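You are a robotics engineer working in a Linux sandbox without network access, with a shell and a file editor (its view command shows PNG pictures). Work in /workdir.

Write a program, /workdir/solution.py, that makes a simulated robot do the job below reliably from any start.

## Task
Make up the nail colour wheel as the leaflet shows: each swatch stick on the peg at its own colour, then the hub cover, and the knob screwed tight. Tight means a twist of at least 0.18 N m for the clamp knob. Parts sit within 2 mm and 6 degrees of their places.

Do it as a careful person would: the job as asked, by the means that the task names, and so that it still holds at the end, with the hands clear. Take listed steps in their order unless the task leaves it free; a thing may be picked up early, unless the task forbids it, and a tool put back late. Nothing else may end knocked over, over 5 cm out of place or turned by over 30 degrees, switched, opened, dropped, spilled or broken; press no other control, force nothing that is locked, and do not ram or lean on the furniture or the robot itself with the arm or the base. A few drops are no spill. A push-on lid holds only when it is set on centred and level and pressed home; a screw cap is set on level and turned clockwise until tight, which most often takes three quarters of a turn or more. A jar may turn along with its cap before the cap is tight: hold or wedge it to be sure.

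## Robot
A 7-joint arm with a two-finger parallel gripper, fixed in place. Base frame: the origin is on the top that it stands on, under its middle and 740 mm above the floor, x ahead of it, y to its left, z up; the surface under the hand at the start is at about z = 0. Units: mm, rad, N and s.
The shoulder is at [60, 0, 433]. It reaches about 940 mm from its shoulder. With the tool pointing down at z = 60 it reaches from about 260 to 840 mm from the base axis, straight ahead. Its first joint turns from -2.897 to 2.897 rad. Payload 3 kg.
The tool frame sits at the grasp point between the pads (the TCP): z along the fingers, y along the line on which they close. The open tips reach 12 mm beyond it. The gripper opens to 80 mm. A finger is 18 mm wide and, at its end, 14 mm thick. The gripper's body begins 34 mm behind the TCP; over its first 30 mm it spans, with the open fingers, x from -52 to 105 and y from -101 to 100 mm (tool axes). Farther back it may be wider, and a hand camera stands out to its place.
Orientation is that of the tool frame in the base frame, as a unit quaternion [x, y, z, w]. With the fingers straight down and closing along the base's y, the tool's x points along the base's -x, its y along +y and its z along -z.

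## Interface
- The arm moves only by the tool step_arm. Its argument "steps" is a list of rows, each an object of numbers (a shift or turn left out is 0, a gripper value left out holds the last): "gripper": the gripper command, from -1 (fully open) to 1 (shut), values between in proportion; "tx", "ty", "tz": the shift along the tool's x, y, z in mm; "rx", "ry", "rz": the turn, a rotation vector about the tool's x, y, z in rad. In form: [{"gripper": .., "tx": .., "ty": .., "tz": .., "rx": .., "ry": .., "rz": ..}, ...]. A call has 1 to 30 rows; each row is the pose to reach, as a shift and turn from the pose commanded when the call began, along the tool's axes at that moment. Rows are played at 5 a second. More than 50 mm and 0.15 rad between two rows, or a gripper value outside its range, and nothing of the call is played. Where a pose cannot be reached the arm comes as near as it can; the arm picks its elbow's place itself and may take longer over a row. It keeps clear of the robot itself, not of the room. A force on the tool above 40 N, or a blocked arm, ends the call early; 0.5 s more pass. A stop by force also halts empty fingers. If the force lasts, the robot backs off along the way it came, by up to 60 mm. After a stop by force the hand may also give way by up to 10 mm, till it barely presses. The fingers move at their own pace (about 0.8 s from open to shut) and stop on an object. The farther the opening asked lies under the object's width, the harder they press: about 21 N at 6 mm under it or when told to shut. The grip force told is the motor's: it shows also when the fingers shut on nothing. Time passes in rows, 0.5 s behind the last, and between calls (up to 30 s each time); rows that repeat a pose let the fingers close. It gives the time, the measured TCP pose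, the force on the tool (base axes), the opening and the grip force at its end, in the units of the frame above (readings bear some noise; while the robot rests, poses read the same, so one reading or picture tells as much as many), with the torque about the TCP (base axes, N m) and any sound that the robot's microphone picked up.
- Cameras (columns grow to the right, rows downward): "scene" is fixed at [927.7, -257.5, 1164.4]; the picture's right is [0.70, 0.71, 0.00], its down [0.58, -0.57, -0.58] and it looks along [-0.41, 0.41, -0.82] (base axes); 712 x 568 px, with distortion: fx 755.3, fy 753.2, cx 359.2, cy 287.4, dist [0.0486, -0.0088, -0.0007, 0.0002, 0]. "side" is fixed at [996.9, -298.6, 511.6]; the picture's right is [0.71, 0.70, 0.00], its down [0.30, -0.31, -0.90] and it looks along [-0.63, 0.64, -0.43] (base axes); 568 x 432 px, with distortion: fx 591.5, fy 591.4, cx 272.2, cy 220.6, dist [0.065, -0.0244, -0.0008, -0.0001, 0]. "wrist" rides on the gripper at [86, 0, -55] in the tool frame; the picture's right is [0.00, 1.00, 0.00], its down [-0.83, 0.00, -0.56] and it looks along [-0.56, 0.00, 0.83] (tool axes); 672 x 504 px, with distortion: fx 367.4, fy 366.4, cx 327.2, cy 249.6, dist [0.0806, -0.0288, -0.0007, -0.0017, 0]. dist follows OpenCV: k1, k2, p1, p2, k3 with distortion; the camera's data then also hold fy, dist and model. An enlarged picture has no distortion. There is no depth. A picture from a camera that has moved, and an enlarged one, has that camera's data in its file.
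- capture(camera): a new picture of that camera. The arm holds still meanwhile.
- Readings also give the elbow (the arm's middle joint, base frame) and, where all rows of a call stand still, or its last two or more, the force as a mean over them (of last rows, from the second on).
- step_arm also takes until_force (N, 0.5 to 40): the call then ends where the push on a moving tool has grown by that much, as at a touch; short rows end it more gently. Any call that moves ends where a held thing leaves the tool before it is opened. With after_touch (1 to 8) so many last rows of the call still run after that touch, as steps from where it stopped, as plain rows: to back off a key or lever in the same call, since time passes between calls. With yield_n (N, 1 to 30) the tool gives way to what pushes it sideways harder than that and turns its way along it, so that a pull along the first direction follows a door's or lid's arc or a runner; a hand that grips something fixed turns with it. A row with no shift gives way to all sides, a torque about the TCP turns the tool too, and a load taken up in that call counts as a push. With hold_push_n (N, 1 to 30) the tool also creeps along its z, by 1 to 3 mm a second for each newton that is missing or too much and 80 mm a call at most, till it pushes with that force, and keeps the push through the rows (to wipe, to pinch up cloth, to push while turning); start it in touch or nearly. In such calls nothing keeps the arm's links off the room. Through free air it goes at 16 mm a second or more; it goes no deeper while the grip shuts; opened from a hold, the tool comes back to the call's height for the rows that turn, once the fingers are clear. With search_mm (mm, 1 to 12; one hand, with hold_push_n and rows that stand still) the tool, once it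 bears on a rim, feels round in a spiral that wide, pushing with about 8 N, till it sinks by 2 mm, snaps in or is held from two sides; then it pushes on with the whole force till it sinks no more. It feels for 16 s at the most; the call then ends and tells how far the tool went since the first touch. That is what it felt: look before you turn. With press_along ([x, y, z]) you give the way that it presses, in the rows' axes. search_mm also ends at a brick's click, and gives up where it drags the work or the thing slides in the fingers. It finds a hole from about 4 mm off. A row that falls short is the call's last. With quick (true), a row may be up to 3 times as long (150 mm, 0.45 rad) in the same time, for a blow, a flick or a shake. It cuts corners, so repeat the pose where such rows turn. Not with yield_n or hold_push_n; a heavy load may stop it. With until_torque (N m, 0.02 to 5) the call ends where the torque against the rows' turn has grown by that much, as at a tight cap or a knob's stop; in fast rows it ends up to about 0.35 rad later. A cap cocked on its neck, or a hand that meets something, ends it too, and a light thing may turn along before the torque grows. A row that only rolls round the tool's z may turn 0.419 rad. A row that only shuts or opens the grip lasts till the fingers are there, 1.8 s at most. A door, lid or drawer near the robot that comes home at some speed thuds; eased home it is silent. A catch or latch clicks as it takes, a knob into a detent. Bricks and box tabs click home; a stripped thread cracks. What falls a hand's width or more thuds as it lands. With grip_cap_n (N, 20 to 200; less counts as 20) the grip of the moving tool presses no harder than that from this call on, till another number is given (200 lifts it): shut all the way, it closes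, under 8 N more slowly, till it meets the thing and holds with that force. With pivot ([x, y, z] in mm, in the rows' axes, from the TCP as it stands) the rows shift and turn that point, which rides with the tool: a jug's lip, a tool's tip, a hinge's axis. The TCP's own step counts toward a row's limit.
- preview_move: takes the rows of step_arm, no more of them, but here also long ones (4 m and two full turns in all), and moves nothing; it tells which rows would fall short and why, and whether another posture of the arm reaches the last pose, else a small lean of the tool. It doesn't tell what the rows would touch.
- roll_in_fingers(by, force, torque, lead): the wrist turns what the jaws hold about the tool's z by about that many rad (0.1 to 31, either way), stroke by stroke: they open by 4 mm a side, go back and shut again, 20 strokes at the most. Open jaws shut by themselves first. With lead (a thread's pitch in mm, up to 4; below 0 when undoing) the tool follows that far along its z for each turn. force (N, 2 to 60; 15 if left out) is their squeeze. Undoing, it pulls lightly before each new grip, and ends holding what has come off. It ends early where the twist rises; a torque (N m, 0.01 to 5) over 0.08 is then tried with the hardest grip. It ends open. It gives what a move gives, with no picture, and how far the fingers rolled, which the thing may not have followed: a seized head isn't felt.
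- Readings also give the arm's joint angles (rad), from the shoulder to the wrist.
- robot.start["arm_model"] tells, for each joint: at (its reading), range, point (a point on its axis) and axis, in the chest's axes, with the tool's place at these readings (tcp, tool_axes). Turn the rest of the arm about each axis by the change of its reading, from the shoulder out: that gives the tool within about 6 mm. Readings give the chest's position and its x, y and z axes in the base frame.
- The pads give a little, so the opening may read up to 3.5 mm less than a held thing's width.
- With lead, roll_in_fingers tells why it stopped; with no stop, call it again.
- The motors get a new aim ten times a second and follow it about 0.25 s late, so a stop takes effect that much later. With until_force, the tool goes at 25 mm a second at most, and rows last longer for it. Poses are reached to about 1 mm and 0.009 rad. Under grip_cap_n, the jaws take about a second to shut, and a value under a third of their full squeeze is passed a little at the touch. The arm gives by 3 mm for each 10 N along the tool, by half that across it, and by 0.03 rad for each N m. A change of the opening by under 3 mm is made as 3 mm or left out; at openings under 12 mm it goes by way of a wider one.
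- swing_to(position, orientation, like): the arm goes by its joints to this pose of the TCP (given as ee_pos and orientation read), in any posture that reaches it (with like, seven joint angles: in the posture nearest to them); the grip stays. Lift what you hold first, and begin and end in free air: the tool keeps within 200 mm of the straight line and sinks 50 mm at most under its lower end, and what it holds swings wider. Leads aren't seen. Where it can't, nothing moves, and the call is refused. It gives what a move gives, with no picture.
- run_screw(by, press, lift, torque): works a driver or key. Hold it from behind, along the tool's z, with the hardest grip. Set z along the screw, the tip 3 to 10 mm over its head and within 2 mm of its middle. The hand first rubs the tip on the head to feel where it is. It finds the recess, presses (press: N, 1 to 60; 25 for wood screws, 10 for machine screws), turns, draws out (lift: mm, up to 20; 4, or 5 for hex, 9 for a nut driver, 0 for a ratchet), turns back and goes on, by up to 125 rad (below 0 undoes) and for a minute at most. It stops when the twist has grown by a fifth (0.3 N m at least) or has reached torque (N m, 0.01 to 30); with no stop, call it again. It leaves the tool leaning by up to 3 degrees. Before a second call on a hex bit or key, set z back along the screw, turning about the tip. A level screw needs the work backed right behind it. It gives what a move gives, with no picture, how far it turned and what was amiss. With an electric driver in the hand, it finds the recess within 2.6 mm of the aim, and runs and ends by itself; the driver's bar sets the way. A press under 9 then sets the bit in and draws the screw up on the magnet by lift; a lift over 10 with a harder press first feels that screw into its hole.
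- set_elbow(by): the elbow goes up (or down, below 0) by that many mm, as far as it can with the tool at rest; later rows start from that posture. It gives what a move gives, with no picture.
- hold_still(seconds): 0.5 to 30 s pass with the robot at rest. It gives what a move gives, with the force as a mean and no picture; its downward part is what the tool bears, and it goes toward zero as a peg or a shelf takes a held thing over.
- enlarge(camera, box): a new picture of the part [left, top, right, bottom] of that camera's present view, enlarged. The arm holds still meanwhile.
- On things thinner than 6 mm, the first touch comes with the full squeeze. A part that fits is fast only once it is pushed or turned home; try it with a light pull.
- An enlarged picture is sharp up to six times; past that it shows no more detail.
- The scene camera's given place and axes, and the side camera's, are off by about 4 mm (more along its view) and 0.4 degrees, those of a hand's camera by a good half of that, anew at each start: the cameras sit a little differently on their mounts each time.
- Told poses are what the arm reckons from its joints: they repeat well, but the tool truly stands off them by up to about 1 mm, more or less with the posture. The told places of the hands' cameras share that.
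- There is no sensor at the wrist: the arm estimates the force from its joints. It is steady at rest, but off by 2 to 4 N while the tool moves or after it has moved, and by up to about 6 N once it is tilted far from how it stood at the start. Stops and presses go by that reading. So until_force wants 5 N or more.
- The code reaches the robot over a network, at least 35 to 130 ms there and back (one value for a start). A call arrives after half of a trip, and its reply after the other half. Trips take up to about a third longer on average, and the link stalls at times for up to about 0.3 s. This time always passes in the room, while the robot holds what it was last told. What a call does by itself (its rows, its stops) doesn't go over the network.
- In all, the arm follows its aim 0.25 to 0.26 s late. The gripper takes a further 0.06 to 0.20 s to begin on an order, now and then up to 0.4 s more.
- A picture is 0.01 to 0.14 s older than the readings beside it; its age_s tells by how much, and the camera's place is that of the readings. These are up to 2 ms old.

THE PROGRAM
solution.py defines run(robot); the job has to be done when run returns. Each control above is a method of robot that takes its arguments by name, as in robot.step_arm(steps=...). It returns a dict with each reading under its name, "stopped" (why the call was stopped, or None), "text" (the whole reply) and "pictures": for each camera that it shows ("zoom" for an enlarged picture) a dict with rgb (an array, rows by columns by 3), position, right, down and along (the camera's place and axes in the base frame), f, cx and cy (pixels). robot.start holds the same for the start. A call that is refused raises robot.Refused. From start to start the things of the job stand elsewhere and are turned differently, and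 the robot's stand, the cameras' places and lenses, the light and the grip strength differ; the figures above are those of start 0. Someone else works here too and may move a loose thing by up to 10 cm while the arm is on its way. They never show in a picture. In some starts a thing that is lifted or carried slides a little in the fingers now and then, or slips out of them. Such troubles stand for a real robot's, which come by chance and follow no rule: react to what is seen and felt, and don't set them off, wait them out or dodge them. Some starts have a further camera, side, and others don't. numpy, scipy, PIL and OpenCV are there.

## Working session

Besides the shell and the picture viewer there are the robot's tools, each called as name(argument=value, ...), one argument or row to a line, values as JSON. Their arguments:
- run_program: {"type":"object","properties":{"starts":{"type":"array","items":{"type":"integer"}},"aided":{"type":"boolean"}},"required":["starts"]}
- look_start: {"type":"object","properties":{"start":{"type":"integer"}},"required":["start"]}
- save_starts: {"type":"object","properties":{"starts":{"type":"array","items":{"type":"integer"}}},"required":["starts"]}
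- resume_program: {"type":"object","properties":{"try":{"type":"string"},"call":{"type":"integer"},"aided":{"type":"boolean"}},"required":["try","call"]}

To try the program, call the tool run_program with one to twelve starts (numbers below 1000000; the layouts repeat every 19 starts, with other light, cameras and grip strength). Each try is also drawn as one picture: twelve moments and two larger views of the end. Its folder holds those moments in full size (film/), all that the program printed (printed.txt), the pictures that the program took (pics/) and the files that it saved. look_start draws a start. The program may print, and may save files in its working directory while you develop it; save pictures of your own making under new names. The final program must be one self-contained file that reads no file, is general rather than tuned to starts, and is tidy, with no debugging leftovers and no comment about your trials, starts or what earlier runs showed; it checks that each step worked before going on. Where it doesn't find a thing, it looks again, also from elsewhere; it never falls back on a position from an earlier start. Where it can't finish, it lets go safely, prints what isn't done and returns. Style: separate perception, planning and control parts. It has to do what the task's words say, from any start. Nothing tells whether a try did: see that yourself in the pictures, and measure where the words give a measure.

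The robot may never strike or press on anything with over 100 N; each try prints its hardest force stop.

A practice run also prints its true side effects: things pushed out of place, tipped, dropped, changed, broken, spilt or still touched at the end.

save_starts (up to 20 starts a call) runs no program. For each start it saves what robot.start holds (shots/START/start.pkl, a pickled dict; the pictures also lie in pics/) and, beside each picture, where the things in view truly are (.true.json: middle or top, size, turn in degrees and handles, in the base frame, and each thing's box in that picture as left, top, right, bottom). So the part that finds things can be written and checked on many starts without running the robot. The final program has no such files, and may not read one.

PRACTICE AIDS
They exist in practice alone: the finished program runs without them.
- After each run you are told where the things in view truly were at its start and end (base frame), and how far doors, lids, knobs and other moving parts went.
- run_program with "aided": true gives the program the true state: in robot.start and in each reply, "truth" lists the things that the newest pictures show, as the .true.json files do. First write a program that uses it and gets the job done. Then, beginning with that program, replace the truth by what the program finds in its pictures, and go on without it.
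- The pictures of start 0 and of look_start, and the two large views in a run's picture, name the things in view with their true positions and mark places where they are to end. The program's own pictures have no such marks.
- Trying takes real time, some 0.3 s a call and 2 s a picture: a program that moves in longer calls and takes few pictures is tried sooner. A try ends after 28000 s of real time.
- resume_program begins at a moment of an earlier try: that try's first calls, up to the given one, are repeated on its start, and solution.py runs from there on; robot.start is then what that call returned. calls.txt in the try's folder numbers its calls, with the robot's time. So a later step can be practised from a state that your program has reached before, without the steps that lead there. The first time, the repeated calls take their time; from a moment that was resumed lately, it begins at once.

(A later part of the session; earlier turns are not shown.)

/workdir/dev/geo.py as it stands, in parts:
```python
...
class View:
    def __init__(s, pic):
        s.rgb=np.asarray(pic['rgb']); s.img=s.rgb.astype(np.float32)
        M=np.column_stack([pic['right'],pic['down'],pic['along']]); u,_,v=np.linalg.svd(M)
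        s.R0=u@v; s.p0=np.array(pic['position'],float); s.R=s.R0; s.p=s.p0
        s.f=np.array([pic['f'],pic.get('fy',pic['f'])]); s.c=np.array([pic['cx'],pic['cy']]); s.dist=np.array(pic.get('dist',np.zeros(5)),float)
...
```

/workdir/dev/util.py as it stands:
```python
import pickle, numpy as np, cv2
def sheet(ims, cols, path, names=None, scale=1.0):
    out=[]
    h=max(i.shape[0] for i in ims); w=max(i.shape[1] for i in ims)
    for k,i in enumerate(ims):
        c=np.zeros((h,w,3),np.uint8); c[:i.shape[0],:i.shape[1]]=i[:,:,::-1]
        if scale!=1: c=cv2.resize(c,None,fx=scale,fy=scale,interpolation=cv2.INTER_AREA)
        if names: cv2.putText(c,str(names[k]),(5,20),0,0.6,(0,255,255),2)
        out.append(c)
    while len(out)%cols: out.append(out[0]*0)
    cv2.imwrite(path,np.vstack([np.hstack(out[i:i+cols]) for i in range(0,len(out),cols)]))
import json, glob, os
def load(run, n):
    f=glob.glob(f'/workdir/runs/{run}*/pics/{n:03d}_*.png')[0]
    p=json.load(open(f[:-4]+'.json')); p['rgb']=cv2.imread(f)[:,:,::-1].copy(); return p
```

```bash
mkdir -p /workdir/src; cd /workdir/src; cat > p0_head.py <<'EOF'
"""Makes up the nail colour wheel: twelve swatch sticks, the hub cover, the clamp knob.

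The file has four parts: the product's and the hand's dimensions, perception, planning and
control. Lengths are in mm, angles in rad. A thing's pose is a 4 x 4 matrix in the base frame.
"""
from dataclasses import dataclass, field
from itertools import product

import cv2
import numpy as np
from scipy.ndimage import gaussian_filter1d
from scipy.optimize import least_squares, linear_sum_assignment
from scipy.spatial.transform import Rotation

# ======================================================================================
# Dimensions
# ======================================================================================

# The colours in the leaflet's order, which runs clockwise round the wheel, with their
# brightness (red, green, blue) as a share of the white plastic's.
COLOURS = {
    "red": (0.82, 0.14, 0.18), "orange": (1.03, 0.50, 0.14), "yellow": (1.03, 0.92, 0.15),
    "green": (0.22, 0.66, 0.32), "teal": (0.15, 0.72, 0.75), "blue": (0.15, 0.27, 0.88),
    "purple": (0.45, 0.22, 0.72), "pink": (0.98, 0.58, 0.75), "brown": (0.42, 0.24, 0.17),
    "black": (0.16, 0.17, 0.17), "grey": (0.54, 0.57, 0.62), "white": (1.0, 1.0, 1.0),
}
SECTOR = 2 * np.pi / len(COLOURS)

# Wheel: origin under its middle, x through the red sector.
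WHEEL_RADIUS = 83.0
FLOOR_Z, SEAT_Z, TAB_TOP, PEG_TOP, POST_TOP = 10.2, 23.0, 28.5, 30.0, 60.0
HUB_RADIUS, RIM_INNER, RIM_OUTER, PEG_CIRCLE, POST_RADIUS = 40.8, 73.2, 79.5, 31.0, 4.0
DIVIDER_HALF_ANGLE = 0.0258
BEVEL = 0.4

# Stick: origin in the middle of the hole on the upper face, x towards the nail.
BAR_END, BAR_HALF_WIDTH, BAR_THICKNESS, HOLE_RADIUS = -6.0, 5.0, 5.0, 2.6
NAIL_ROOT, NAIL_TIP = 51.2, 83.0
NAIL_MIDDLE, NAIL_AXES = np.array([61.0, 0.0, -1.5]), np.array([21.8, 8.9, 3.5])

# Cover and knob: origin in the middle of the top.
COVER_HEIGHT, COVER_RADIUS, BOSS_HEIGHT, BOSS_RADIUS, BORE_RADIUS = 21.0, 40.0, 12.5, 14.0, 4.5
KNOB_HEIGHT, KNOB_RADIUS, KNOB_GRIP_HEIGHT = 21.0, 15.9, 14.0
TIGHT_TORQUE = 0.18

# Parts boards.
BOARD_TOP, RAIL_TOP = 20.0, 31.0


# ======================================================================================
# Geometry
# ======================================================================================

def frame(position=(0.0, 0.0, 0.0), turn=(0.0, 0.0, 0.0)):
    """The pose with this position and rotation vector."""
    pose = np.eye(4)
    pose[:3, :3] = cv2.Rodrigues(np.array(turn, float))[0]
    pose[:3, 3] = position
    return pose


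def level(position, yaw=0.0):
    return frame(position, (0.0, 0.0, yaw))


def apply(pose, points):
    return np.asarray(points, float) @ pose[:3, :3].T + pose[:3, 3]


def inverse(pose):
    return np.linalg.inv(pose)


def heading(pose):
    return float(np.arctan2(pose[1, 0], pose[0, 0]))


def tilt(pose):
    return float(np.arccos(np.clip(pose[2, 2], -1.0, 1.0)))


def wrap(angle):
    return (angle + np.pi) % (2 * np.pi) - np.pi


def unit(angle):
    angle = np.asarray(angle, float)
    return np.stack([np.cos(angle), np.sin(angle), np.zeros_like(angle)], -1)


def apart(a, b):
    """The distance of two points as seen from above."""
    return float(np.hypot(a[0] - b[0], a[1] - b[1]))


def corners(low, high):
    return np.array(list(product(*zip(low, high))), float)


def cylinder(radius, low, high):
    ring = radius * unit(np.linspace(0, 2 * np.pi, 24, endpoint=False))
    return np.vstack([ring + [0, 0, low], ring + [0, 0, high]])


EOF
cat > p1_see.py <<'EOF'
# ======================================================================================
# Perception
# ======================================================================================

class View:
    """A picture with its camera. `mount` corrects the camera's told pose."""

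    def __init__(self, picture, mount=np.eye(4)):
        self.image = np.asarray(picture["rgb"], np.float32)
        axes = np.column_stack([picture["right"], picture["down"], picture["along"]])
        self.told = frame(picture["position"], Rotation.from_matrix(axes).as_rotvec())
        self.pose = self.told @ mount
        self.focal = np.array([picture["f"], picture.get("fy", picture["f"])], float)
        self.centre = np.array([picture["cx"], picture["cy"]], float)
        self.distortion = np.array(picture.get("dist", np.zeros(5)), float)
        self.clear = np.zeros(self.image.shape[:2], np.uint8)
        self.clear[3:-3, 3:-3] = 1

    @property
    def eye(self):
        return self.pose[:3, 3]

    def project(self, points):
        local = (np.asarray(points, float) - self.eye) @ self.pose[:3, :3]
        depth = np.maximum(local[..., 2], 1.0)
        x, y = local[..., 0] / depth, local[..., 1] / depth
        k1, k2, p1, p2, k3 = self.distortion
        r2 = np.minimum(x * x + y * y, 2.5)
        gain = 1 + r2 * (k1 + r2 * (k2 + r2 * k3))
        bent = np.stack([x * gain + 2 * p1 * x * y + p2 * (r2 + 2 * x * x),
                         y * gain + 2 * p2 * x * y + p1 * (r2 + 2 * y * y)], -1)
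        return np.clip(bent * self.focal + self.centre, -2e4, 2e4)

    def pixels_per_mm(self, points):
        return self.focal[0] / np.maximum((points - self.eye) @ self.pose[:3, 2], 1.0)

    def sample(self, pixels, layer=None):
        """The values of the picture, or of a layer of its size, at these pixels."""
        layer = self.image if layer is None else layer
        grid = np.atleast_2d(pixels[..., 0]), np.atleast_2d(pixels[..., 1])
        values = cv2.remap(layer, *(g.astype(np.float32) for g in grid), cv2.INTER_LINEAR)
        return values.reshape(pixels.shape[:-1] + layer.shape[2:])

    def shows(self, points, clear=None):
        return self.sample(self.project(points), self.clear if clear is None else clear) > 0

    def colour(self, points):
        """The median colour of those of the points that are in sight, or None."""
        seen = self.shows(points)
        return np.median(self.sample(self.project(points))[seen], axis=0) if seen.sum() > 2 else None

    def without(self, solids, margin=1.0):
        """The mask of what is in sight past these convex solids, given by their corners."""
        clear = self.clear.copy()
        for points in solids:
            outline = cv2.convexHull(np.round(self.project(points)).astype(np.int32))
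            width = min(margin * self.pixels_per_mm(points.mean(0)), 20.0)
            cv2.fillConvexPoly(clear, outline, 0)
            cv2.polylines(clear, [outline], True, 0, int(2 * width) + 1)
        return clear

    def from_above(self, middle, half, height, step):
        """The square round `middle` on a level plane: its points, colours and mask of sight."""
        line = np.arange(-half, half + step / 2, step)
        x, y = np.meshgrid(middle[0] + line, middle[1] + line)
        points = np.stack([x, y, np.full_like(x, height)], -1)
        pixels = self.project(points)
        blur = 0.4 * step * self.pixels_per_mm(points.mean((0, 1)))
        smooth = cv2.GaussianBlur(self.image, (0, 0), float(np.clip(blur, 0.3, 4.0)))
        return points, self.sample(pixels, smooth), self.sample(pixels, self.clear)


@dataclass
class Edges:
    """Points on a thing's edges, in its own frame. `outward` points across the edge;
    `sign` is 1 where the inner side is the brighter one, -1 the darker one, 0 either."""
    point: np.ndarray
    tangent: np.ndarray
    outward: np.ndarray
    sign: np.ndarray
    feature: np.ndarray

    @staticmethod
    def of(feature, point, tangent, outward, sign, keep=True):
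        point = np.asarray(point, float)
        count = len(point)
        edges = Edges(point, np.broadcast_to(tangent, point.shape), np.broadcast_to(outward, point.shape),
                      np.full(count, sign), np.full(count, feature, "U12"))
        return edges[np.broadcast_to(keep, count)]

    @staticmethod
    def join(pieces):
        return Edges(*map(np.concatenate, zip(*(vars(piece).values() for piece in pieces))))

    def __getitem__(self, keep):
        return Edges(*(column[keep] for column in vars(self).values()))


def circle_edges(feature, eye, radius, z, sign, count, facing=(-1.0, 1.0)):
    """A level circle, or the part whose outer side faces the eye within the given cosines."""
    outward = unit((np.arange(count) + 0.5) * 2 * np.pi / count)
    point = radius * outward + [0, 0, z]
    sight = eye - point
    cosine = np.sum(sight * outward, 1) / np.linalg.norm(sight, axis=1)
    return Edges.of(feature, point, np.cross([0, 0, 1], outward), outward, sign,
                    (cosine >= facing[0]) & (cosine <= facing[1]))


def wheel_edges(eye):
    pieces = [circle_edges("hub", eye, HUB_RADIUS - BEVEL / 2, SEAT_Z - BEVEL, 1, 120, (-1, -0.03)),
              circle_edges("rim", eye, RIM_INNER, SEAT_Z - BEVEL, -1, 120, (0.05, 1)),
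              circle_edges("rim", eye, RIM_OUTER - BEVEL / 2, SEAT_Z - BEVEL, 0, 120, (-1, -0.3))]
    for index, side in product(range(len(COLOURS)), (-1, 1)):
        along = unit((index + 0.5) * SECTOR + side * DIVIDER_HALF_ANGLE)
        point = np.arange(43.0, 71.0, 3.0)[:, None] * along + [0, 0, FLOOR_Z]
        passing = point + (eye - point) * (SEAT_Z - FLOOR_Z) / (eye[2] - FLOOR_Z)
        radius = np.hypot(passing[:, 0], passing[:, 1])
        pieces.append(Edges.of("divider", point, along, side * np.cross([0, 0, 1], along), 1,
                               (radius > HUB_RADIUS + 2) & (radius < RIM_INNER - 2)))
    return Edges.join(pieces)


def nail_edges(eye):
    """The outline of the nail's front, which is half of an ellipsoid."""
    pole = (eye - NAIL_MIDDLE) / NAIL_AXES
    size = np.linalg.norm(pole)
    first = np.cross([1.0, 0.0, 0.0], pole)
    first /= np.linalg.norm(first)
    second = np.cross(pole / size, first)
    angle = np.linspace(0, 2 * np.pi, 40, endpoint=False)[:, None]
    ring = pole / size ** 2 + np.sqrt(1 - size ** -2) * (np.cos(angle) * first + np.sin(angle) * second)
    tangent = (np.cos(angle) * second - np.sin(angle) * first) * NAIL_AXES
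    outward = ring / NAIL_AXES
    return Edges.of("nail", NAIL_MIDDLE + ring * NAIL_AXES, tangent / np.linalg.norm(tangent, axis=1)[:, None],
                    outward / np.linalg.norm(outward, axis=1)[:, None], 0, ring[:, 0] > -0.2)


def stick_edges(eye):
    across = np.linspace(-3.0, 3.0, 5)
    end_z = -BAR_THICKNESS if eye[0] < BAR_END else 0.0
    pieces = [circle_edges("hole", eye, HOLE_RADIUS, 0.0, -1, 14), nail_edges(eye),
              Edges.of("end", [(BAR_END, y, end_z) for y in across], (0, 1, 0), (-1, 0, 0), 1),
              Edges.of("root", [(NAIL_ROOT, y, 0.0) for y in across], (0, 1, 0), (1, 0, 0), 0)]
    for side in (-1, 1):
        z = -BAR_THICKNESS if side * eye[1] > BAR_HALF_WIDTH else 0.0
        points = [(x, side * BAR_HALF_WIDTH, z) for x in np.arange(-3.0, 46.0, 3.0)]
        pieces.append(Edges.of("side", points, (1, 0, 0), (0, side, 0), 1))
    return Edges.join(pieces)


def cover_edges(eye):
    return Edges.join([circle_edges("disc", eye, COVER_RADIUS - BEVEL, -BOSS_HEIGHT - BEVEL, 0, 60, (-1, -0.03)),
                       circle_edges("disc", eye, COVER_RADIUS, -COVER_HEIGHT, 0, 60, (0.15, 1)),
                       circle_edges("boss", eye, BOSS_RADIUS - BEVEL, -BEVEL, 0, 30, (-1, -0.03)),
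                       circle_edges("bore", eye, BORE_RADIUS, 0.0, -1, 24)])


def knob_edges(eye):
    return Edges.join([circle_edges("top", eye, KNOB_RADIUS, 0.0, -1, 48, (-1, 0.0)),
                       circle_edges("skirt", eye, KNOB_RADIUS, -KNOB_GRIP_HEIGHT, 0, 36, (0.15, 1))])


@dataclass
class Matches:
    """Where a view shows the edges of a thing."""
    edges: Edges
    pixel: np.ndarray
    normal: np.ndarray
    scale: np.ndarray
    found: np.ndarray

    def errors(self, view, pose):
        """How far, in mm, the thing's edges at this pose lie from the ones seen."""
        offset = view.project(apply(pose, self.edges.point)) - self.pixel
        return np.sum(offset * self.normal, 1) / self.scale


def edges_in_view(view, outline, pose, clear):
    """A thing's edges that are in sight, with their pixels and outward normals in the picture."""
    edges = outline(apply(inverse(pose), view.eye))
    edges = edges[view.shows(apply(pose, edges.point), clear)] if len(edges.point) else edges
    pixel = view.project(apply(pose, edges.point))
    along = view.project(apply(pose, edges.point + 0.2 * edges.tangent)) - pixel
    across = view.project(apply(pose, edges.point + 0.2 * edges.outward)) - pixel
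    normal = along[:, ::-1] * [-1, 1] / (np.linalg.norm(along, axis=1)[:, None] + 1e-9)
    return edges, pixel, normal * np.where(np.sum(normal * across, 1) < 0, -1, 1)[:, None]


def edge_strength(slope, sign):
    """The strength of an edge from the outward slopes of the three colours."""
    rise = slope @ np.array([0.25, 0.3, 0.45], np.float32)
    return np.linalg.norm(slope, axis=-1) * (sign * rise <= 0)


def match_edges(view, outline, pose, reach, clear=None):
    """Looks for each edge up to `reach` mm to either side of where the pose puts it."""
    edges, pixel, normal = edges_in_view(view, outline, pose, clear)
    scale = view.pixels_per_mm(apply(pose, edges.point))
    if len(pixel) == 0:
        return Matches(edges, pixel, normal, scale, np.zeros(0, bool))
    span = max(reach * float(np.median(scale)), 2.0)
    steps = np.arange(-np.ceil(span) - 2, np.ceil(span) + 2.1, 0.5)
    line = pixel[:, None] + steps[:, None] * normal[:, None]
    along = normal[:, None, ::-1] * [-1, 1]
    profile = np.mean([view.sample(line + shift * along) for shift in (-1.5, -0.5, 0.5, 1.5)], axis=0)
    slope = 2 * gaussian_filter1d(np.log(profile + 25), 1.6, axis=1, order=1)
    strength = edge_strength(slope, edges.sign[:, None])
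    before, at, after = strength[:, :-2], strength[:, 1:-1], strength[:, 2:]
    peak = (at >= before) & (at > after) & (np.abs(steps[1:-1]) <= span)
    rating = peak * at * np.exp(-(steps[1:-1] / span) ** 2)
    best = np.arange(len(pixel)), rating.argmax(1)
    curve = np.minimum(before[best] - 2 * at[best] + after[best], -1e-6)
    offset = steps[1:-1][best[1]] + np.clip(0.25 * (before[best] - after[best]) / curve, -0.25, 0.25)
    found = peak[best] & (at[best] > 0.018)
    return Matches(edges, pixel + offset[:, None] * normal, normal, scale, found)


@dataclass
class Fit:
    """A fitted pose, and for each feature the share of its edges that the picture bears out."""
    pose: np.ndarray
    support: dict

    def bears_out(self, **least):
        return all(self.support.get(feature, 0.0) >= share for feature, share in least.items())

    @property
    def quality(self):
        return float(np.mean(list(self.support.values()))) if self.support else 0.0


def judge(view, outline, pose, clear=None, within=0.45):
    """How well a view bears a pose out."""
    matches = match_edges(view, outline, pose, 2.5 * within, clear)
    good = matches.found & (np.abs(matches.errors(view, pose)) < np.maximum(within, 0.8 / matches.scale))
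    features = matches.edges.feature
    return Fit(pose, {str(name): float(good[features == name].mean())
                      for name in np.unique(features) if np.sum(features == name) > 2})


def fit_pose(view, outline, guess, spread, reaches=(2.5, 1.5, 0.8), clear=None):
    """Refines a pose. `spread` tells how far it may be off along and about the thing's axes."""
    spread = np.array(spread, float)
    free = np.flatnonzero(spread)

    def moved(values):
        change = np.zeros(6)
        change[free] = values * spread[free]
        return guess @ frame(change[:3], change[3:])

    values = np.zeros(len(free))
    for reach in reaches:
        matches = match_edges(view, outline, moved(values), reach, clear)
        if matches.found.sum() < 8:
            return Fit(guess, {})
        noise = np.maximum(0.2 * reach, 0.3 / matches.scale)
        for _ in range(5):
            errors = matches.errors(view, moved(values))
            slopes = np.column_stack([matches.errors(view, moved(values + 1e-3 * step)) - errors
                                      for step in np.eye(len(free))]) / 1e-3
            weight = matches.found / (noise ** 2 + errors ** 2) / 3
            values = values - np.linalg.solve(slopes.T @ (weight[:, None] * slopes) + np.eye(len(free)),
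                                              slopes.T @ (weight * errors) + values)
    return judge(view, outline, moved(values), clear)


def best_nearby(view, outline, guess, changes, blur, clear=None):
    """Of the poses `guess @ change`, the one whose edges meet the most edges in the picture."""
    edges, _, normal = edges_in_view(view, outline, guess, clear)
    if len(normal) < 8:
        return guess
    sigma = max(blur * view.pixels_per_mm(guess[:3, 3]), 1.0)
    smooth = cv2.GaussianBlur(np.log(view.image + 25), (0, 0), sigma)
    poses = guess @ np.array(changes)
    pixels = view.project(edges.point @ poses[:, :3, :3].transpose(0, 2, 1) + poses[:, None, :3, 3])
    slope = view.sample(pixels + sigma * normal, smooth) - view.sample(pixels - sigma * normal, smooth)
    strength = edge_strength(slope, edges.sign) * (view.sample(pixels, view.clear) > 0)
    weight = np.array([np.sum(edges.feature == name) for name in edges.feature]) ** -0.5
    return poses[np.argmax((strength / (strength + 0.25)) @ weight)]


def search_outline(view, outline, height, yaws, middle, half, pivot=(0.0, 0.0, 0.0), count=30, step=1.25):
    """Level poses, best first, at which a view shows an outline within a square of a level plane."""
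    points, colours, clear = view.from_above(middle, half, height, step)
    inside = cv2.erode(clear, np.ones((5, 5), np.uint8))
    if not inside.any():
        return []
    colours = np.log(colours + 25)
    slope_x, slope_y = (cv2.Sobel(colours, cv2.CV_32F, *order) / 8 for order in ((1, 0), (0, 1)))
    total = np.sqrt(np.sum(slope_x ** 2 + slope_y ** 2, -1)) + 1e-6
    pad, directions, size = int(60 / step), 24, len(points)
    response = {}
    for index in range(directions):
        x, y, _ = unit(index * 2 * np.pi / directions).astype(np.float32)
        aligned = (edge_strength(x * slope_x + y * slope_y, 1) / total) ** 6 * total / (total + 0.04)
        response[index, 1] = np.pad(cv2.dilate(aligned * inside, np.ones((3, 3), np.uint8)), pad)
    for index in range(directions):
        response[index, -1] = response[(index + directions // 2) % directions, 1]
        response[index, 0] = np.maximum(response[index, 1], response[index, -1])
    edges = outline(np.array([0.0, 0.0, 1e4]) + pivot)
    best, best_yaw = np.zeros((size, size), np.float32), np.zeros((size, size))
    for yaw in yaws:
        turn = level((0, 0, 0), yaw)
        shifts = np.round(apply(turn, edges.point - pivot)[:, :2] / step).astype(int) + pad
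        angles = np.arctan2(edges.outward[:, 1], edges.outward[:, 0]) + yaw
        indices = np.round(angles * directions / (2 * np.pi)).astype(int) % directions
        score = np.zeros((size, size), np.float32)
        for (column, row), index, sign in zip(shifts, indices, edges.sign):
            score += response[index, sign][row:row + size, column:column + size]
        best_yaw[score > best] = yaw
        best = np.maximum(best, score)
    return [level(points[spot], best_yaw[spot]) @ frame(-np.array(pivot))
            for spot in peaks(best / len(edges.point), 0.3, int(11 / step), count)]


def peaks(score, least, spacing, count):
    """The places (row, column) of a map's highest separate peaks."""
    score, places = score.copy(), []
    while len(places) < count and score.max() > least:
        row, column = np.unravel_index(score.argmax(), score.shape)
        places.append((row, column))
        cv2.circle(score, (int(column), int(row)), spacing, 0.0, -1)
    return places


def tint(colours):
    """Brightness and two colour contrasts, on a scale on which the light only adds a constant."""
    red, green, blue = np.moveaxis(np.log(np.asarray(colours, np.float32) + 0.12), -1, 0)
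    return np.stack([0.25 * (red + green + blue), red - green, 0.5 * (red + green) - blue], -1)


def spot_wheel(view, middle=(300.0, 0.0), half=850.0, step=3.0):
    """The likeliest places of the ring of colours in a view, as (likeness, pose)."""
    points, colours, clear = view.from_above(middle, half, FLOOR_Z + 3, step)
    tints = tint(colours / max(np.percentile(view.image, 90), 1.0))
    line = np.arange(-round(RIM_INNER / step), round(RIM_INNER / step) + 1) * step
    x, y = np.meshgrid(line, line)
    ring = ((np.hypot(x, y) > HUB_RADIUS + 3) & (np.hypot(x, y) < RIM_INNER - 3)).astype(np.float32)
    mean_of = ring / ring.sum()
    variance = np.sum(cv2.filter2D(tints ** 2, -1, mean_of) - cv2.filter2D(tints, -1, mean_of) ** 2, -1)
    seen = cv2.filter2D(clear.astype(np.float32), -1, mean_of) > 0.6
    best, best_yaw = np.zeros(seen.shape, np.float32), np.zeros(seen.shape)
    for yaw in np.arange(0, 2 * np.pi, SECTOR / 3):
        sector = np.round((yaw - np.arctan2(y, x)) / SECTOR).astype(int) % len(COLOURS)
        pattern = tint(list(COLOURS.values()))[sector]
        pattern = pattern - np.sum(pattern * mean_of[..., None], (0, 1))
        pattern /= np.sqrt(np.sum(pattern ** 2 * mean_of[..., None]))
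        score = sum(cv2.filter2D(tints[..., k], -1, pattern[..., k] * mean_of) for k in range(3))
        score *= seen / np.sqrt(np.maximum(variance, 0) + 0.03)
        best_yaw[score > best] = yaw
        best = np.maximum(best, score)
    return [(float(best[spot]), level(points[spot] * [1, 1, 0], best_yaw[spot]))
            for spot in peaks(best, 0.35, int(60 / step), 3)]


EOF
cat > ../dev/mk.sh <<'EOF'
#!/bin/bash
cd /workdir; cat src/p[0-9]*.py > dev/sol.py; cp dev/sol.py solution.py
if [ -n "$1" ]; then cat "$1" >> solution.py; fi
python3 -m py_compile solution.py
EOF
chmod +x ../dev/mk.sh; ../dev/mk.sh; cd ../dev; cat > t_wheel.py <<'EOF'
from util import *; from sol import *
import time
L=pickle.load(open('layouts.pkl','rb'))
for s in range(19):
    d=pickle.load(open(f'../shots/{s}/start.pkl','rb')); w=[t for t in L[s] if t[0]=='colour wheel base'][0]
    t=time.time(); line=''
    for c,p in d['pictures'].items():
        r=spot_wheel(View(p))
        line+=f' {c}:'+' '.join(f'{q:.2f}/{apart(P[:3,3],w[1]):.0f}/{np.degrees(wrap(heading(P)-np.radians(w[2]+90))):.0f}' for q,P in r)
    print(s,line,round(time.time()-t,1))
EOF
python3 t_wheel.py
```

```text
0  scene:0.84/9/-5 0.44/324/-25 0.42/124/-175 wrist:0.67/7/5 0.42/109/-175 0.41/375/75 side:0.69/11/-5 0.46/236/85 0.44/273/145 4.9
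1  scene:0.79/3/-3 0.45/352/177 0.44/417/47 wrist:0.43/435/-133 0.42/908/-33 0.42/361/107 side:0.66/7/7 0.45/434/57 0.42/356/-23 5.0
2  scene:0.81/14/3 0.46/301/143 0.45/340/-27 wrist:0.79/3/3 0.42/383/73 0.41/334/-67 side:0.50/6/3 0.41/333/63 0.40/116/-167 4.9
3  scene:0.84/18/2 0.44/347/62 0.43/265/162 wrist:0.89/4/2 0.44/391/142 0.42/335/-148 side:0.77/10/2 0.44/309/132 0.42/289/-168 4.7
4  scene:0.83/5/3 0.46/400/13 0.44/414/-17 wrist:0.46/299/33 0.46/413/-17 0.45/389/33 side:0.64/3/3 0.45/350/-77 0.42/396/13 4.8
5  scene:0.75/2/-4 0.43/349/-144 0.43/269/-24 wrist:0.39/452/-44 0.38/440/-44 0.38/474/-44 side:0.90/5/-4 0.43/357/-134 0.40/118/176 4.9
6  scene:0.83/13/-1 0.45/358/-151 0.42/399/39 wrist:0.44/458/99 0.41/399/39 0.36/330/-41 side:0.62/3/-1 0.42/283/129 0.42/110/179 4.9
7  scene:0.85/8/2 0.44/348/-38 0.44/843/-148 wrist:0.44/324/142 0.44/377/-158 0.40/401/-158 side:0.41/12/-18 0.41/391/-138 0.40/358/142 4.9
8  scene:0.82/12/-3 0.44/271/137 0.42/353/27 wrist:0.44/341/17 0.38/409/87 0.38/440/127 side:0.72/5/-3 0.45/409/97 0.43/382/147 4.8
9  scene:0.83/10/-2 0.44/93/-62 0.43/341/-112 wrist: side:0.89/3/-2 0.44/81/-62 0.41/340/-122 4.9
10  scene:0.85/8/3 0.44/343/153 0.43/405/-27 wrist:0.43/387/-177 0.42/386/-137 0.39/285/-107 side:0.69/3/3 0.43/304/-137 0.41/284/43 4.8
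11  scene:0.86/3/1 0.44/346/-109 0.44/111/-179 wrist:0.83/1/1 0.42/395/-19 0.41/372/141 side:0.60/1/1 0.41/259/31 0.37/394/1 4.8
12  scene:0.90/6/1 0.46/370/141 0.44/439/-79 wrist:0.43/322/-39 0.43/401/-19 0.42/382/-149 side:0.71/10/1 0.44/412/-39 0.43/316/-39 4.8
13  scene:0.79/9/3 0.44/228/-7 0.44/311/-117 wrist:0.90/3/3 0.44/353/-17 0.43/323/-127 side:0.59/3/-7 0.45/312/-37 0.43/299/-177 4.6
14  scene:0.77/5/-5 0.43/315/165 0.43/381/-15 wrist:0.43/4/5 0.43/404/95 0.40/438/45 side:0.62/6/5 0.43/292/65 0.40/423/75 4.8
15  scene:0.87/1/3 0.49/847/73 0.45/376/53 wrist:0.41/380/33 0.39/442/93 side:0.57/8/3 0.44/435/123 0.43/398/53 5.1
16  scene:0.80/2/-5 0.45/337/95 0.44/255/-95 wrist:0.84/2/-5 0.38/360/75 0.37/346/-15 side:0.68/4/5 0.45/351/-135 0.42/286/155 5.0
17  scene:0.77/1/-4 0.45/273/-44 0.44/252/-124 wrist:0.82/9/-4 0.59/463/16 0.41/397/-144 side:0.63/8/-4 0.42/298/-154 0.41/397/56 5.0
18  scene:0.76/6/2 0.52/304/72 0.45/351/142 wrist:0.48/328/72 0.45/406/22 0.44/300/-68 side:0.53/3/12 0.43/381/-18 0.41/419/102 5.1
```

```bash
cd /workdir/dev; cat >> util.py <<'EOF'
def draw(view, outline, pose, im=None, clear=None, k=1):
    import sol
    im=view.image.astype(np.uint8).copy() if im is None else im
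    m=sol.match_edges(view,outline,pose,1.1,clear); e=m.errors(view,pose)
    for p,f,r in zip(view.project(sol.apply(pose,m.edges.point)),m.found,e):
        cv2.circle(im,tuple(int(round(x)) for x in p),k,(0,255,0) if f and abs(r)<0.45 else (255,0,0),-1)
    return im
EOF
cat > t_geo.py <<'EOF'
from util import *; import sol; from sol import *
g,h,j=pickle.load(open('wheelfit.pkl','rb')); mount=frame(h[:3],h[3:])
V=[View(load('005',i),mount) for i in (34,35,39,40,44,45,48,49,54,55,60,61,65,66)]
d=unit(np.radians(1.3)); n=np.cross([0,0,1],d)
S=[level(np.array([630.3,304.5,36.5])-38.5*d+38*k*n,np.radians(1.3)) for k in (-2,-1,0,1,2)]
def setp(x):
    sol.BAR_END,sol.BAR_HALF_WIDTH,sol.BAR_THICKNESS,sol.HOLE_RADIUS,sol.NAIL_ROOT=x[:5]
    sol.NAIL_MIDDLE=np.array([x[5],0,x[6]]); sol.NAIL_AXES=np.array(x[7:10])
x0=np.r_[-6,5,5,2.6,51.2,61,-1.5,21.8,8.9,3.5]; x=np.r_[x0,np.zeros(4*5+6*7)]
def poses(x): return [s@level(x[10+4*i:13+4*i],x[13+4*i]) for i,s in enumerate(S)]
def cams(x):
    for i,v in enumerate(V): c=x[30+6*(i//2):36+6*(i//2)]; v.pose=v.told@mount@frame(c[:3],c[3:])
def fixed_outline(eye,x):
    setp(x); return stick_edges(eye)
for reach in (2,1.5,1,0.7):
    setp(x); cams(x); M=[]
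    for v in V:
        for i,P in enumerate(poses(x)):
            eye=apply(inverse(P),v.eye); E=stick_edges(eye); vis=v.shows(apply(P,E.point))
            if vis.sum()>5: M.append((v,i,eye,vis,len(E.point),match_edges(v,stick_edges,P,reach)))
    def res(x,split=False):
        setp(x); cams(x); Ps=poses(x); r=[];F=[]
        for v,i,eye,vis,n,m in M:
            E=stick_edges(eye)
            if len(E.point)==n: m.edges=E[vis]
            r.append(m.errors(v,Ps[i])[m.found]/0.15); F.append(m.edges.feature[m.found])
        if split: return np.concatenate(r)*0.15,np.concatenate(F)
        c=x[30:].reshape(-1,6)
        return np.concatenate(r+[(x[:10]-x0)/2,(c[:,:3]/0.1).ravel(),(c[:,3:]/0.0004).ravel()])
    x=least_squares(res,x,loss='cauchy',x_scale='jac',max_nfev=8).x
    r,F=res(x,True); print(reach,x[:10].round(2),{str(f):(round(np.median(r[F==f]),2),round(np.median(abs(r[F==f])),2)) for f in set(F)})
Ps=poses(x); print([P[:3,3].round(2) for P in Ps],[round(apart(Ps[i][:3,3],Ps[i+1][:3,3]),2) for i in range(4)])
ims=[]
for v in V[0:8:2]+[V[1],V[5]]:
    im=None
    for P in Ps: im=draw(v,stick_edges,P,im)
    ims.append(im)
sheet(ims,3,'a.png')
EOF
time python3 t_geo.py
```

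```text
2 [-5.72  4.94  3.56  2.25 51.36 60.94 -2.56 21.91  8.64  5.74] {'root': (np.float64(0.0), np.float64(0.14)), 'nail': (np.float64(0.0), np.float64(0.18)), 'end': (np.float64(0.01), np.float64(0.06)), 'side': (np.float64(0.01), np.float64(0.05)), 'hole': (np.float64(0.04), np.float64(0.1))}
1.5 [-5.7   4.93  3.56  2.33 51.28 60.43 -2.7  22.5   8.67  5.57] {'root': (np.float64(-0.01), np.float64(0.11)), 'nail': (np.float64(0.01), np.float64(0.18)), 'end': (np.float64(0.01), np.float64(0.06)), 'side': (np.float64(0.0), np.float64(0.04)), 'hole': (np.float64(0.0), np.float64(0.06))}
1 [-5.7   4.93  3.56  2.34 51.22 60.55 -2.69 22.3   8.65  5.54] {'root': (np.float64(-0.0), np.float64(0.11)), 'nail': (np.float64(0.01), np.float64(0.17)), 'end': (np.float64(0.01), np.float64(0.06)), 'side': (np.float64(0.0), np.float64(0.04)), 'hole': (np.float64(0.0), np.float64(0.06))}
0.7 [-5.69  4.92  3.55  2.34 51.18 60.48 -2.7  22.33  8.65  5.47] {'root': (np.float64(-0.0), np.float64(0.1)), 'nail': (np.float64(0.01), np.float64(0.17)), 'end': (np.float64(0.01), np.float64(0.06)), 'side': (np.float64(0.0), np.float64(0.04)), 'hole': (np.float64(0.0), np.float64(0.06))}
[array([592.6 , 229.53,  36.72]), array([592.11, 267.12,  36.67]), array([591.61, 304.74,  36.61]), array([591.1 , 342.38,  36.57]), array([590.66, 379.98,  36.58])] [37.59, 37.63, 37.64, 37.6]
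real	0m42.497s
user	0m45.171s
sys	0m0.164s
```

View /workdir/dev/a.png

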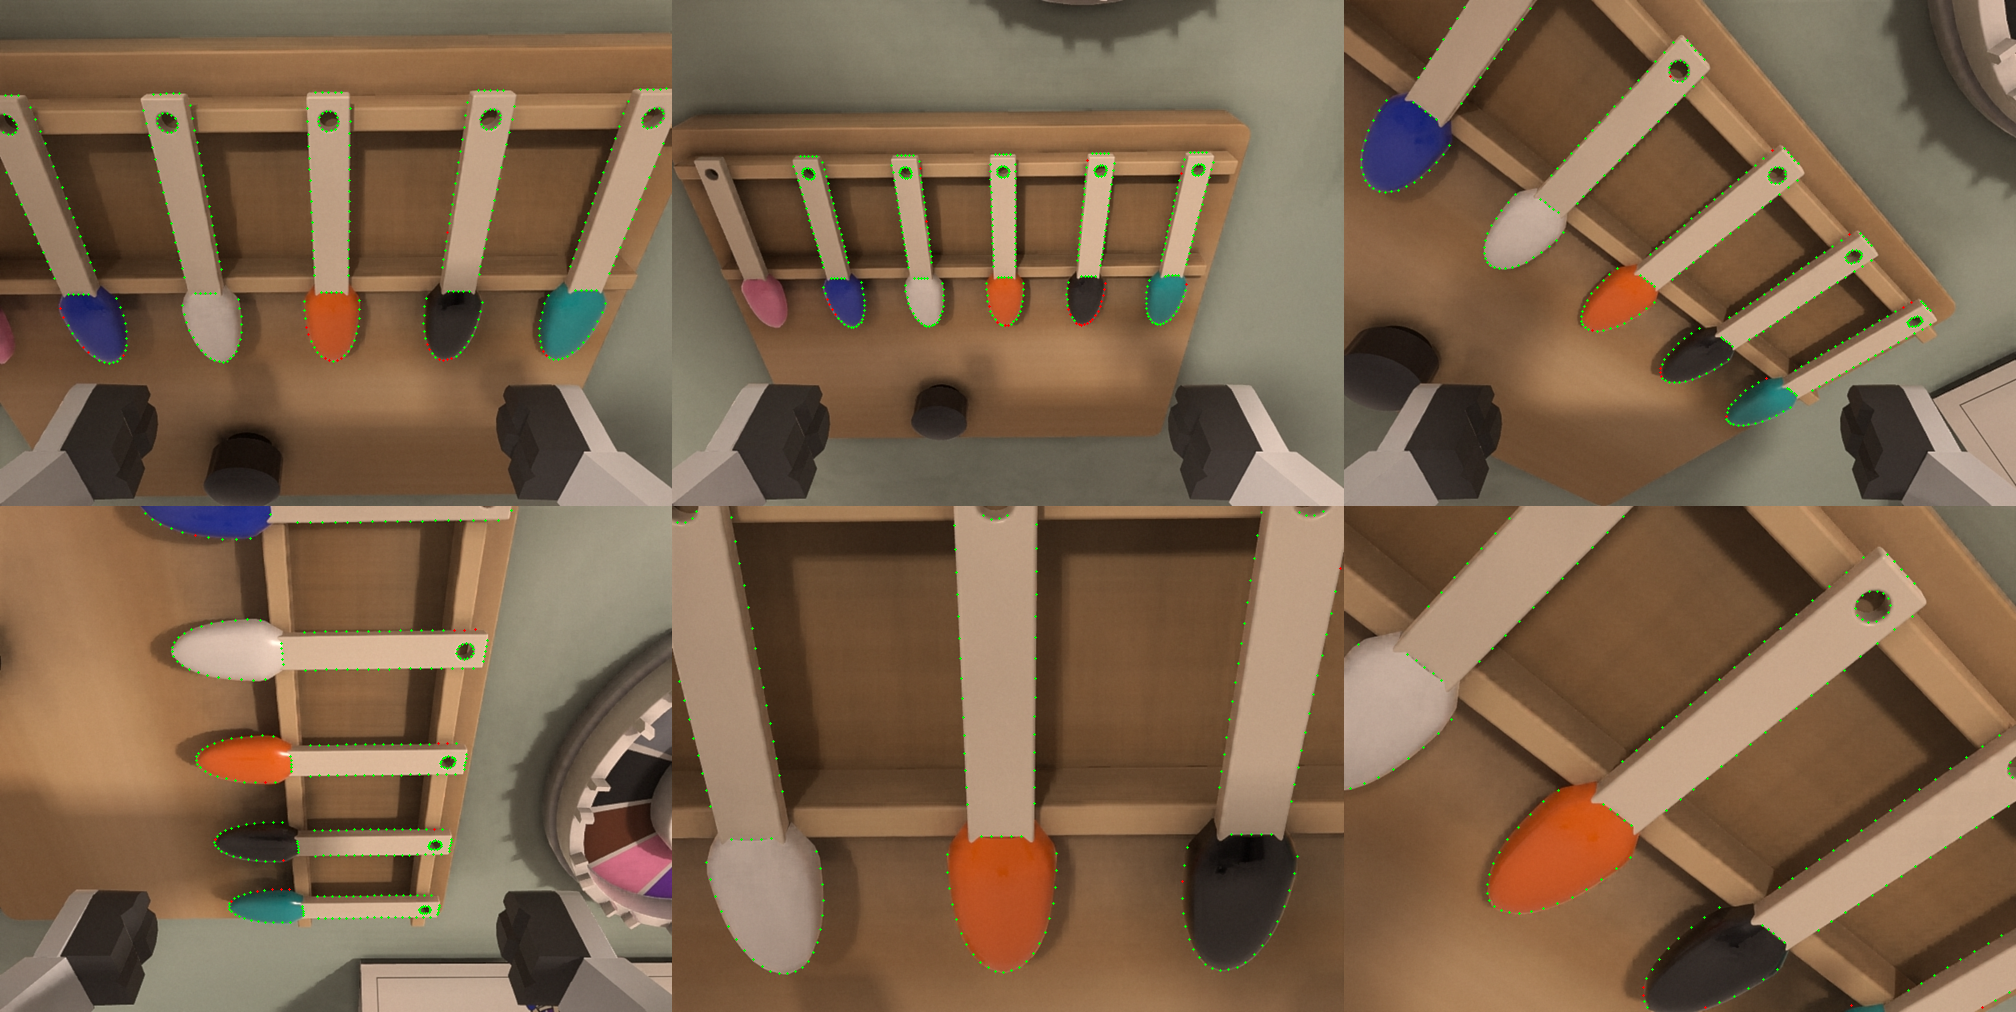

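```bash
cd /workdir/dev; cat > t_geo2.py <<'EOF'
from util import *; import sol; from sol import *
g,h,j=pickle.load(open('wheelfit.pkl','rb'))
o=pickle.load(open('../runs/004_start13/out.pkl','rb'))
VS=[View(load('005',i)) for i in (34,39,44,48,54,60,65)]
VW=[View(o[f'wheel{i}z']['pic']) for i in range(6)]
VK=[View(load('005',i)) for i in (69,73,77)]
VC=[View(load('005',i)) for i in (83,87,90,95)]
names=dict(BAR_END=-5.7,BAR_HALF_WIDTH=4.95,BAR_THICKNESS=3.6,HOLE_RADIUS=2.35,NAIL_ROOT=51.5,nx=61,nz=-2.7,na=22.5,nb=8.7,nc=5.5,
 FLOOR_Z=10.2,SEAT_Z=22.9,HUB_RADIUS=40.8,RIM_INNER=73.4,RIM_OUTER=79.5,DIVIDER_HALF_ANGLE=0.0258,KNOB_RADIUS=15.9,KNOB_GRIP_HEIGHT=14,COVER_RADIUS=40,BOSS_HEIGHT=12.5,BOSS_RADIUS=14,BORE_RADIUS=4.5,COVER_HEIGHT=21,
 wx=453.6,wy=333.7,wt=-1.616,sx=591.6,sy=304.7,st=0.0227,sz=36.5,pitch=37.7,kx=746,ky=267.8,kz=41.3,cx=96.5,cy=308.7,cz=42,h0=h[0],h1=h[1],h2=h[2],h3=h[3],h4=h[4],h5=h[5])
K=list(names); A=VS+VW+VK+VC
x0=np.r_[list(names.values()),np.zeros(6*len(A))]
def setp(x):
    p=dict(zip(K,x))
    for k in K:
        if k.isupper(): setattr(sol,k,p[k])
    sol.NAIL_MIDDLE=np.array([p['nx'],0,p['nz']]); sol.NAIL_AXES=np.array([p['na'],p['nb'],p['nc']])
    m=frame([p[f'h{i}'] for i in range(3)],[p[f'h{i}'] for i in range(3,6)])
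    for v,c in zip(A,x[len(K):].reshape(-1,6)): v.pose=v.told@m@frame(c[:3],c[3:])
    it=[(v,wheel_edges,level((p['wx'],p['wy'],0),p['wt'])) for v in VW]
    it+=[(v,stick_edges,level((p['sx'],p['sy'],p['sz']),p['st'])@frame((0,k*p['pitch'],0))) for v in VS for k in (-1,0,1)]
    it+=[(v,knob_edges,level((p['kx'],p['ky'],p['kz']))) for v in VK]+[(v,cover_edges,level((p['cx'],p['cy'],p['cz']))) for v in VC]
    return p,it
x=x0.copy()
for reach in (2,1.2,0.8,0.7):
    p,it=setp(x); M=[]
    for v,ol,P in it:
        eye=apply(inverse(P),v.eye); E=ol(eye); M.append((eye,v.shows(apply(P,E.point)),len(E.point),match_edges(v,ol,P,reach)))
    def res(x,split=False):
        p,it=setp(x); r=[];F=[]
        for (v,ol,P),(eye,vis,n,m) in zip(it,M):
            E=ol(eye)
            if len(E.point)==n: m.edges=E[vis]
            r.append(m.errors(v,P)[m.found]/0.2); F.append(m.edges.feature[m.found])
        if split: return np.concatenate(r)*0.2,np.concatenate(F)
        c=x[len(K):].reshape(-1,6); r=np.concatenate(r); r=np.sign(r)*np.sqrt(np.log1p(r*r))
        return np.concatenate([r,(x[:len(K)]-x0[:len(K)])/5,[(p['pitch']-38)/0.005,(p['sz']-35)/0.3*(reach<2),(p['kz']-41)/0.4],(c[:,:3]/0.15).ravel(),(c[:,3:]/0.0004).ravel()])
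    r0=res(x); J=np.column_stack([(res(x+1e-5*e)-r0)/1e-5 for e in np.eye(len(x))])
    for _ in range(6): x=x-0.8*np.linalg.lstsq(J,res(x),rcond=None)[0]
    r,F=res(x,True); print(reach,{str(f):float(round(np.median(abs(r[F==f])),2)) for f in set(F)})
p,it=setp(x); print({k:float(round(v,4 if abs(v)<.1 else 2)) for k,v in p.items()})
print(x[len(K):].reshape(-1,6)[:,:3].round(2).T)
ims=[draw(v,ol,P,k=2) for v,ol,P in it[-7:-1]]
sheet(ims,3,'a.png',scale=0.7)
Z=[View(o[f'wheel{i}zz']['pic']) for i in range(6)]
for z,v in zip(Z,VW): z.pose=v.pose
W=level((p['wx'],p['wy'],0),p['wt'])
def plan(vs,c,half,z,res):
    a=np.arange(-half,half,res); X,Y=np.meshgrid(a,-a); P=apply(W,np.stack([c[0]+X,c[1]+Y,X*0+z],-1))
    return np.median([v.sample(v.project(P)) for v in vs],0).astype(np.uint8)
ims=[plan(Z,(0,0),6,z,0.04) for z in (58,59,60,61)]+[plan(Z,(31,0),6,z,0.04) for z in (27.5,28.5,29.5,30.5)]+[plan(VW,(77,0),12,z,0.08) for z in (22.5,26,27.5,29)]
sheet(ims,4,'b.png',(58,59,60,61,27.5,28.5,29.5,30.5,22.5,26,27.5,29))
EOF
time python3 t_geo2.py
```

```text
2 {'end': 0.08, 'top': 0.08, 'hole': 0.08, 'root': 0.18, 'disc': 0.17, 'skirt': 0.08, 'bore': 0.13, 'nail': 0.21, 'hub': 0.11, 'divider': 0.1, 'side': 0.08, 'rim': 0.24, 'boss': 0.14}
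1.2 {'end': 0.05, 'top': 0.02, 'hole': 0.06, 'root': 0.13, 'disc': 0.1, 'skirt': 0.02, 'bore': 0.05, 'nail': 0.21, 'hub': 0.99, 'divider': 0.38, 'side': 0.05, 'rim': 1.42, 'boss': 0.11}
0.8 {'end': 0.04, 'top': 0.01, 'hole': 0.05, 'root': 0.12, 'disc': 0.08, 'skirt': 0.02, 'bore': 0.03, 'nail': 0.19, 'hub': 0.53, 'divider': 0.4, 'side': 0.05, 'rim': 0.48, 'boss': 0.11}
0.7 {'end': 0.04, 'top': 0.01, 'hole': 0.05, 'root': 0.11, 'disc': 0.07, 'skirt': 0.02, 'bore': 0.02, 'nail': 0.17, 'hub': 0.44, 'divider': 0.41, 'side': 0.05, 'rim': 0.44, 'boss': 0.06}
{'BAR_END': -5.75, 'BAR_HALF_WIDTH': 4.96, 'BAR_THICKNESS': 3.68, 'HOLE_RADIUS': 2.34, 'NAIL_ROOT': 51.72, 'nx': 60.89, 'nz': -2.73, 'na': 22.68, 'nb': 8.72, 'nc': 6.31, 'FLOOR_Z': 6.95, 'SEAT_Z': 18.09, 'HUB_RADIUS': 39.19, 'RIM_INNER': 71.0, 'RIM_OUTER': 80.28, 'DIVIDER_HALF_ANGLE': 0.0135, 'KNOB_RADIUS': 15.94, 'KNOB_GRIP_HEIGHT': 13.17, 'COVER_RADIUS': 40.07, 'BOSS_HEIGHT': 13.73, 'BOSS_RADIUS': 13.86, 'BORE_RADIUS': 4.38, 'COVER_HEIGHT': 20.63, 'wx': 453.7, 'wy': 333.51, 'wt': -1.61, 'sx': 591.36, 'sy': 304.54, 'st': 0.0161, 'sz': 35.59, 'pitch': 38.0, 'kx': 745.87, 'ky': 267.72, 'kz': 40.01, 'cx': 97.57, 'cy': 308.89, 'cz': 41.95, 'h0': 1.69, 'h1': -0.33, 'h2': -0.34, 'h3': 0.0009, 'h4': 0.0018, 'h5': -0.0023}
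[[ 0.18 -0.05  0.12 -0.02  0.02 -0.07  0.02  0.1   0.15 -0.08 -0.1   0.15
   0.01  0.01 -0.06 -0.04 -0.15  0.01 -0.08 -0.12]
 [-0.1  -0.05 -0.04 -0.05  0.02  0.08 -0.1  -0.09 -0.02 -0.04  0.13 -0.1
   0.14  0.15  0.06  0.03 -0.1   0.04  0.05  0.01]
 [ 0.01  0.14 -0.17 -0.06  0.19 -0.05 -0.06 -0.22  0.36 -0.24 -0.1   0.03
   0.18 -0.01 -0.05  0.05 -0.   -0.06  0.12 -0.07]]
real	0m15.834s
user	0m17.009s
sys	0m0.328s
```

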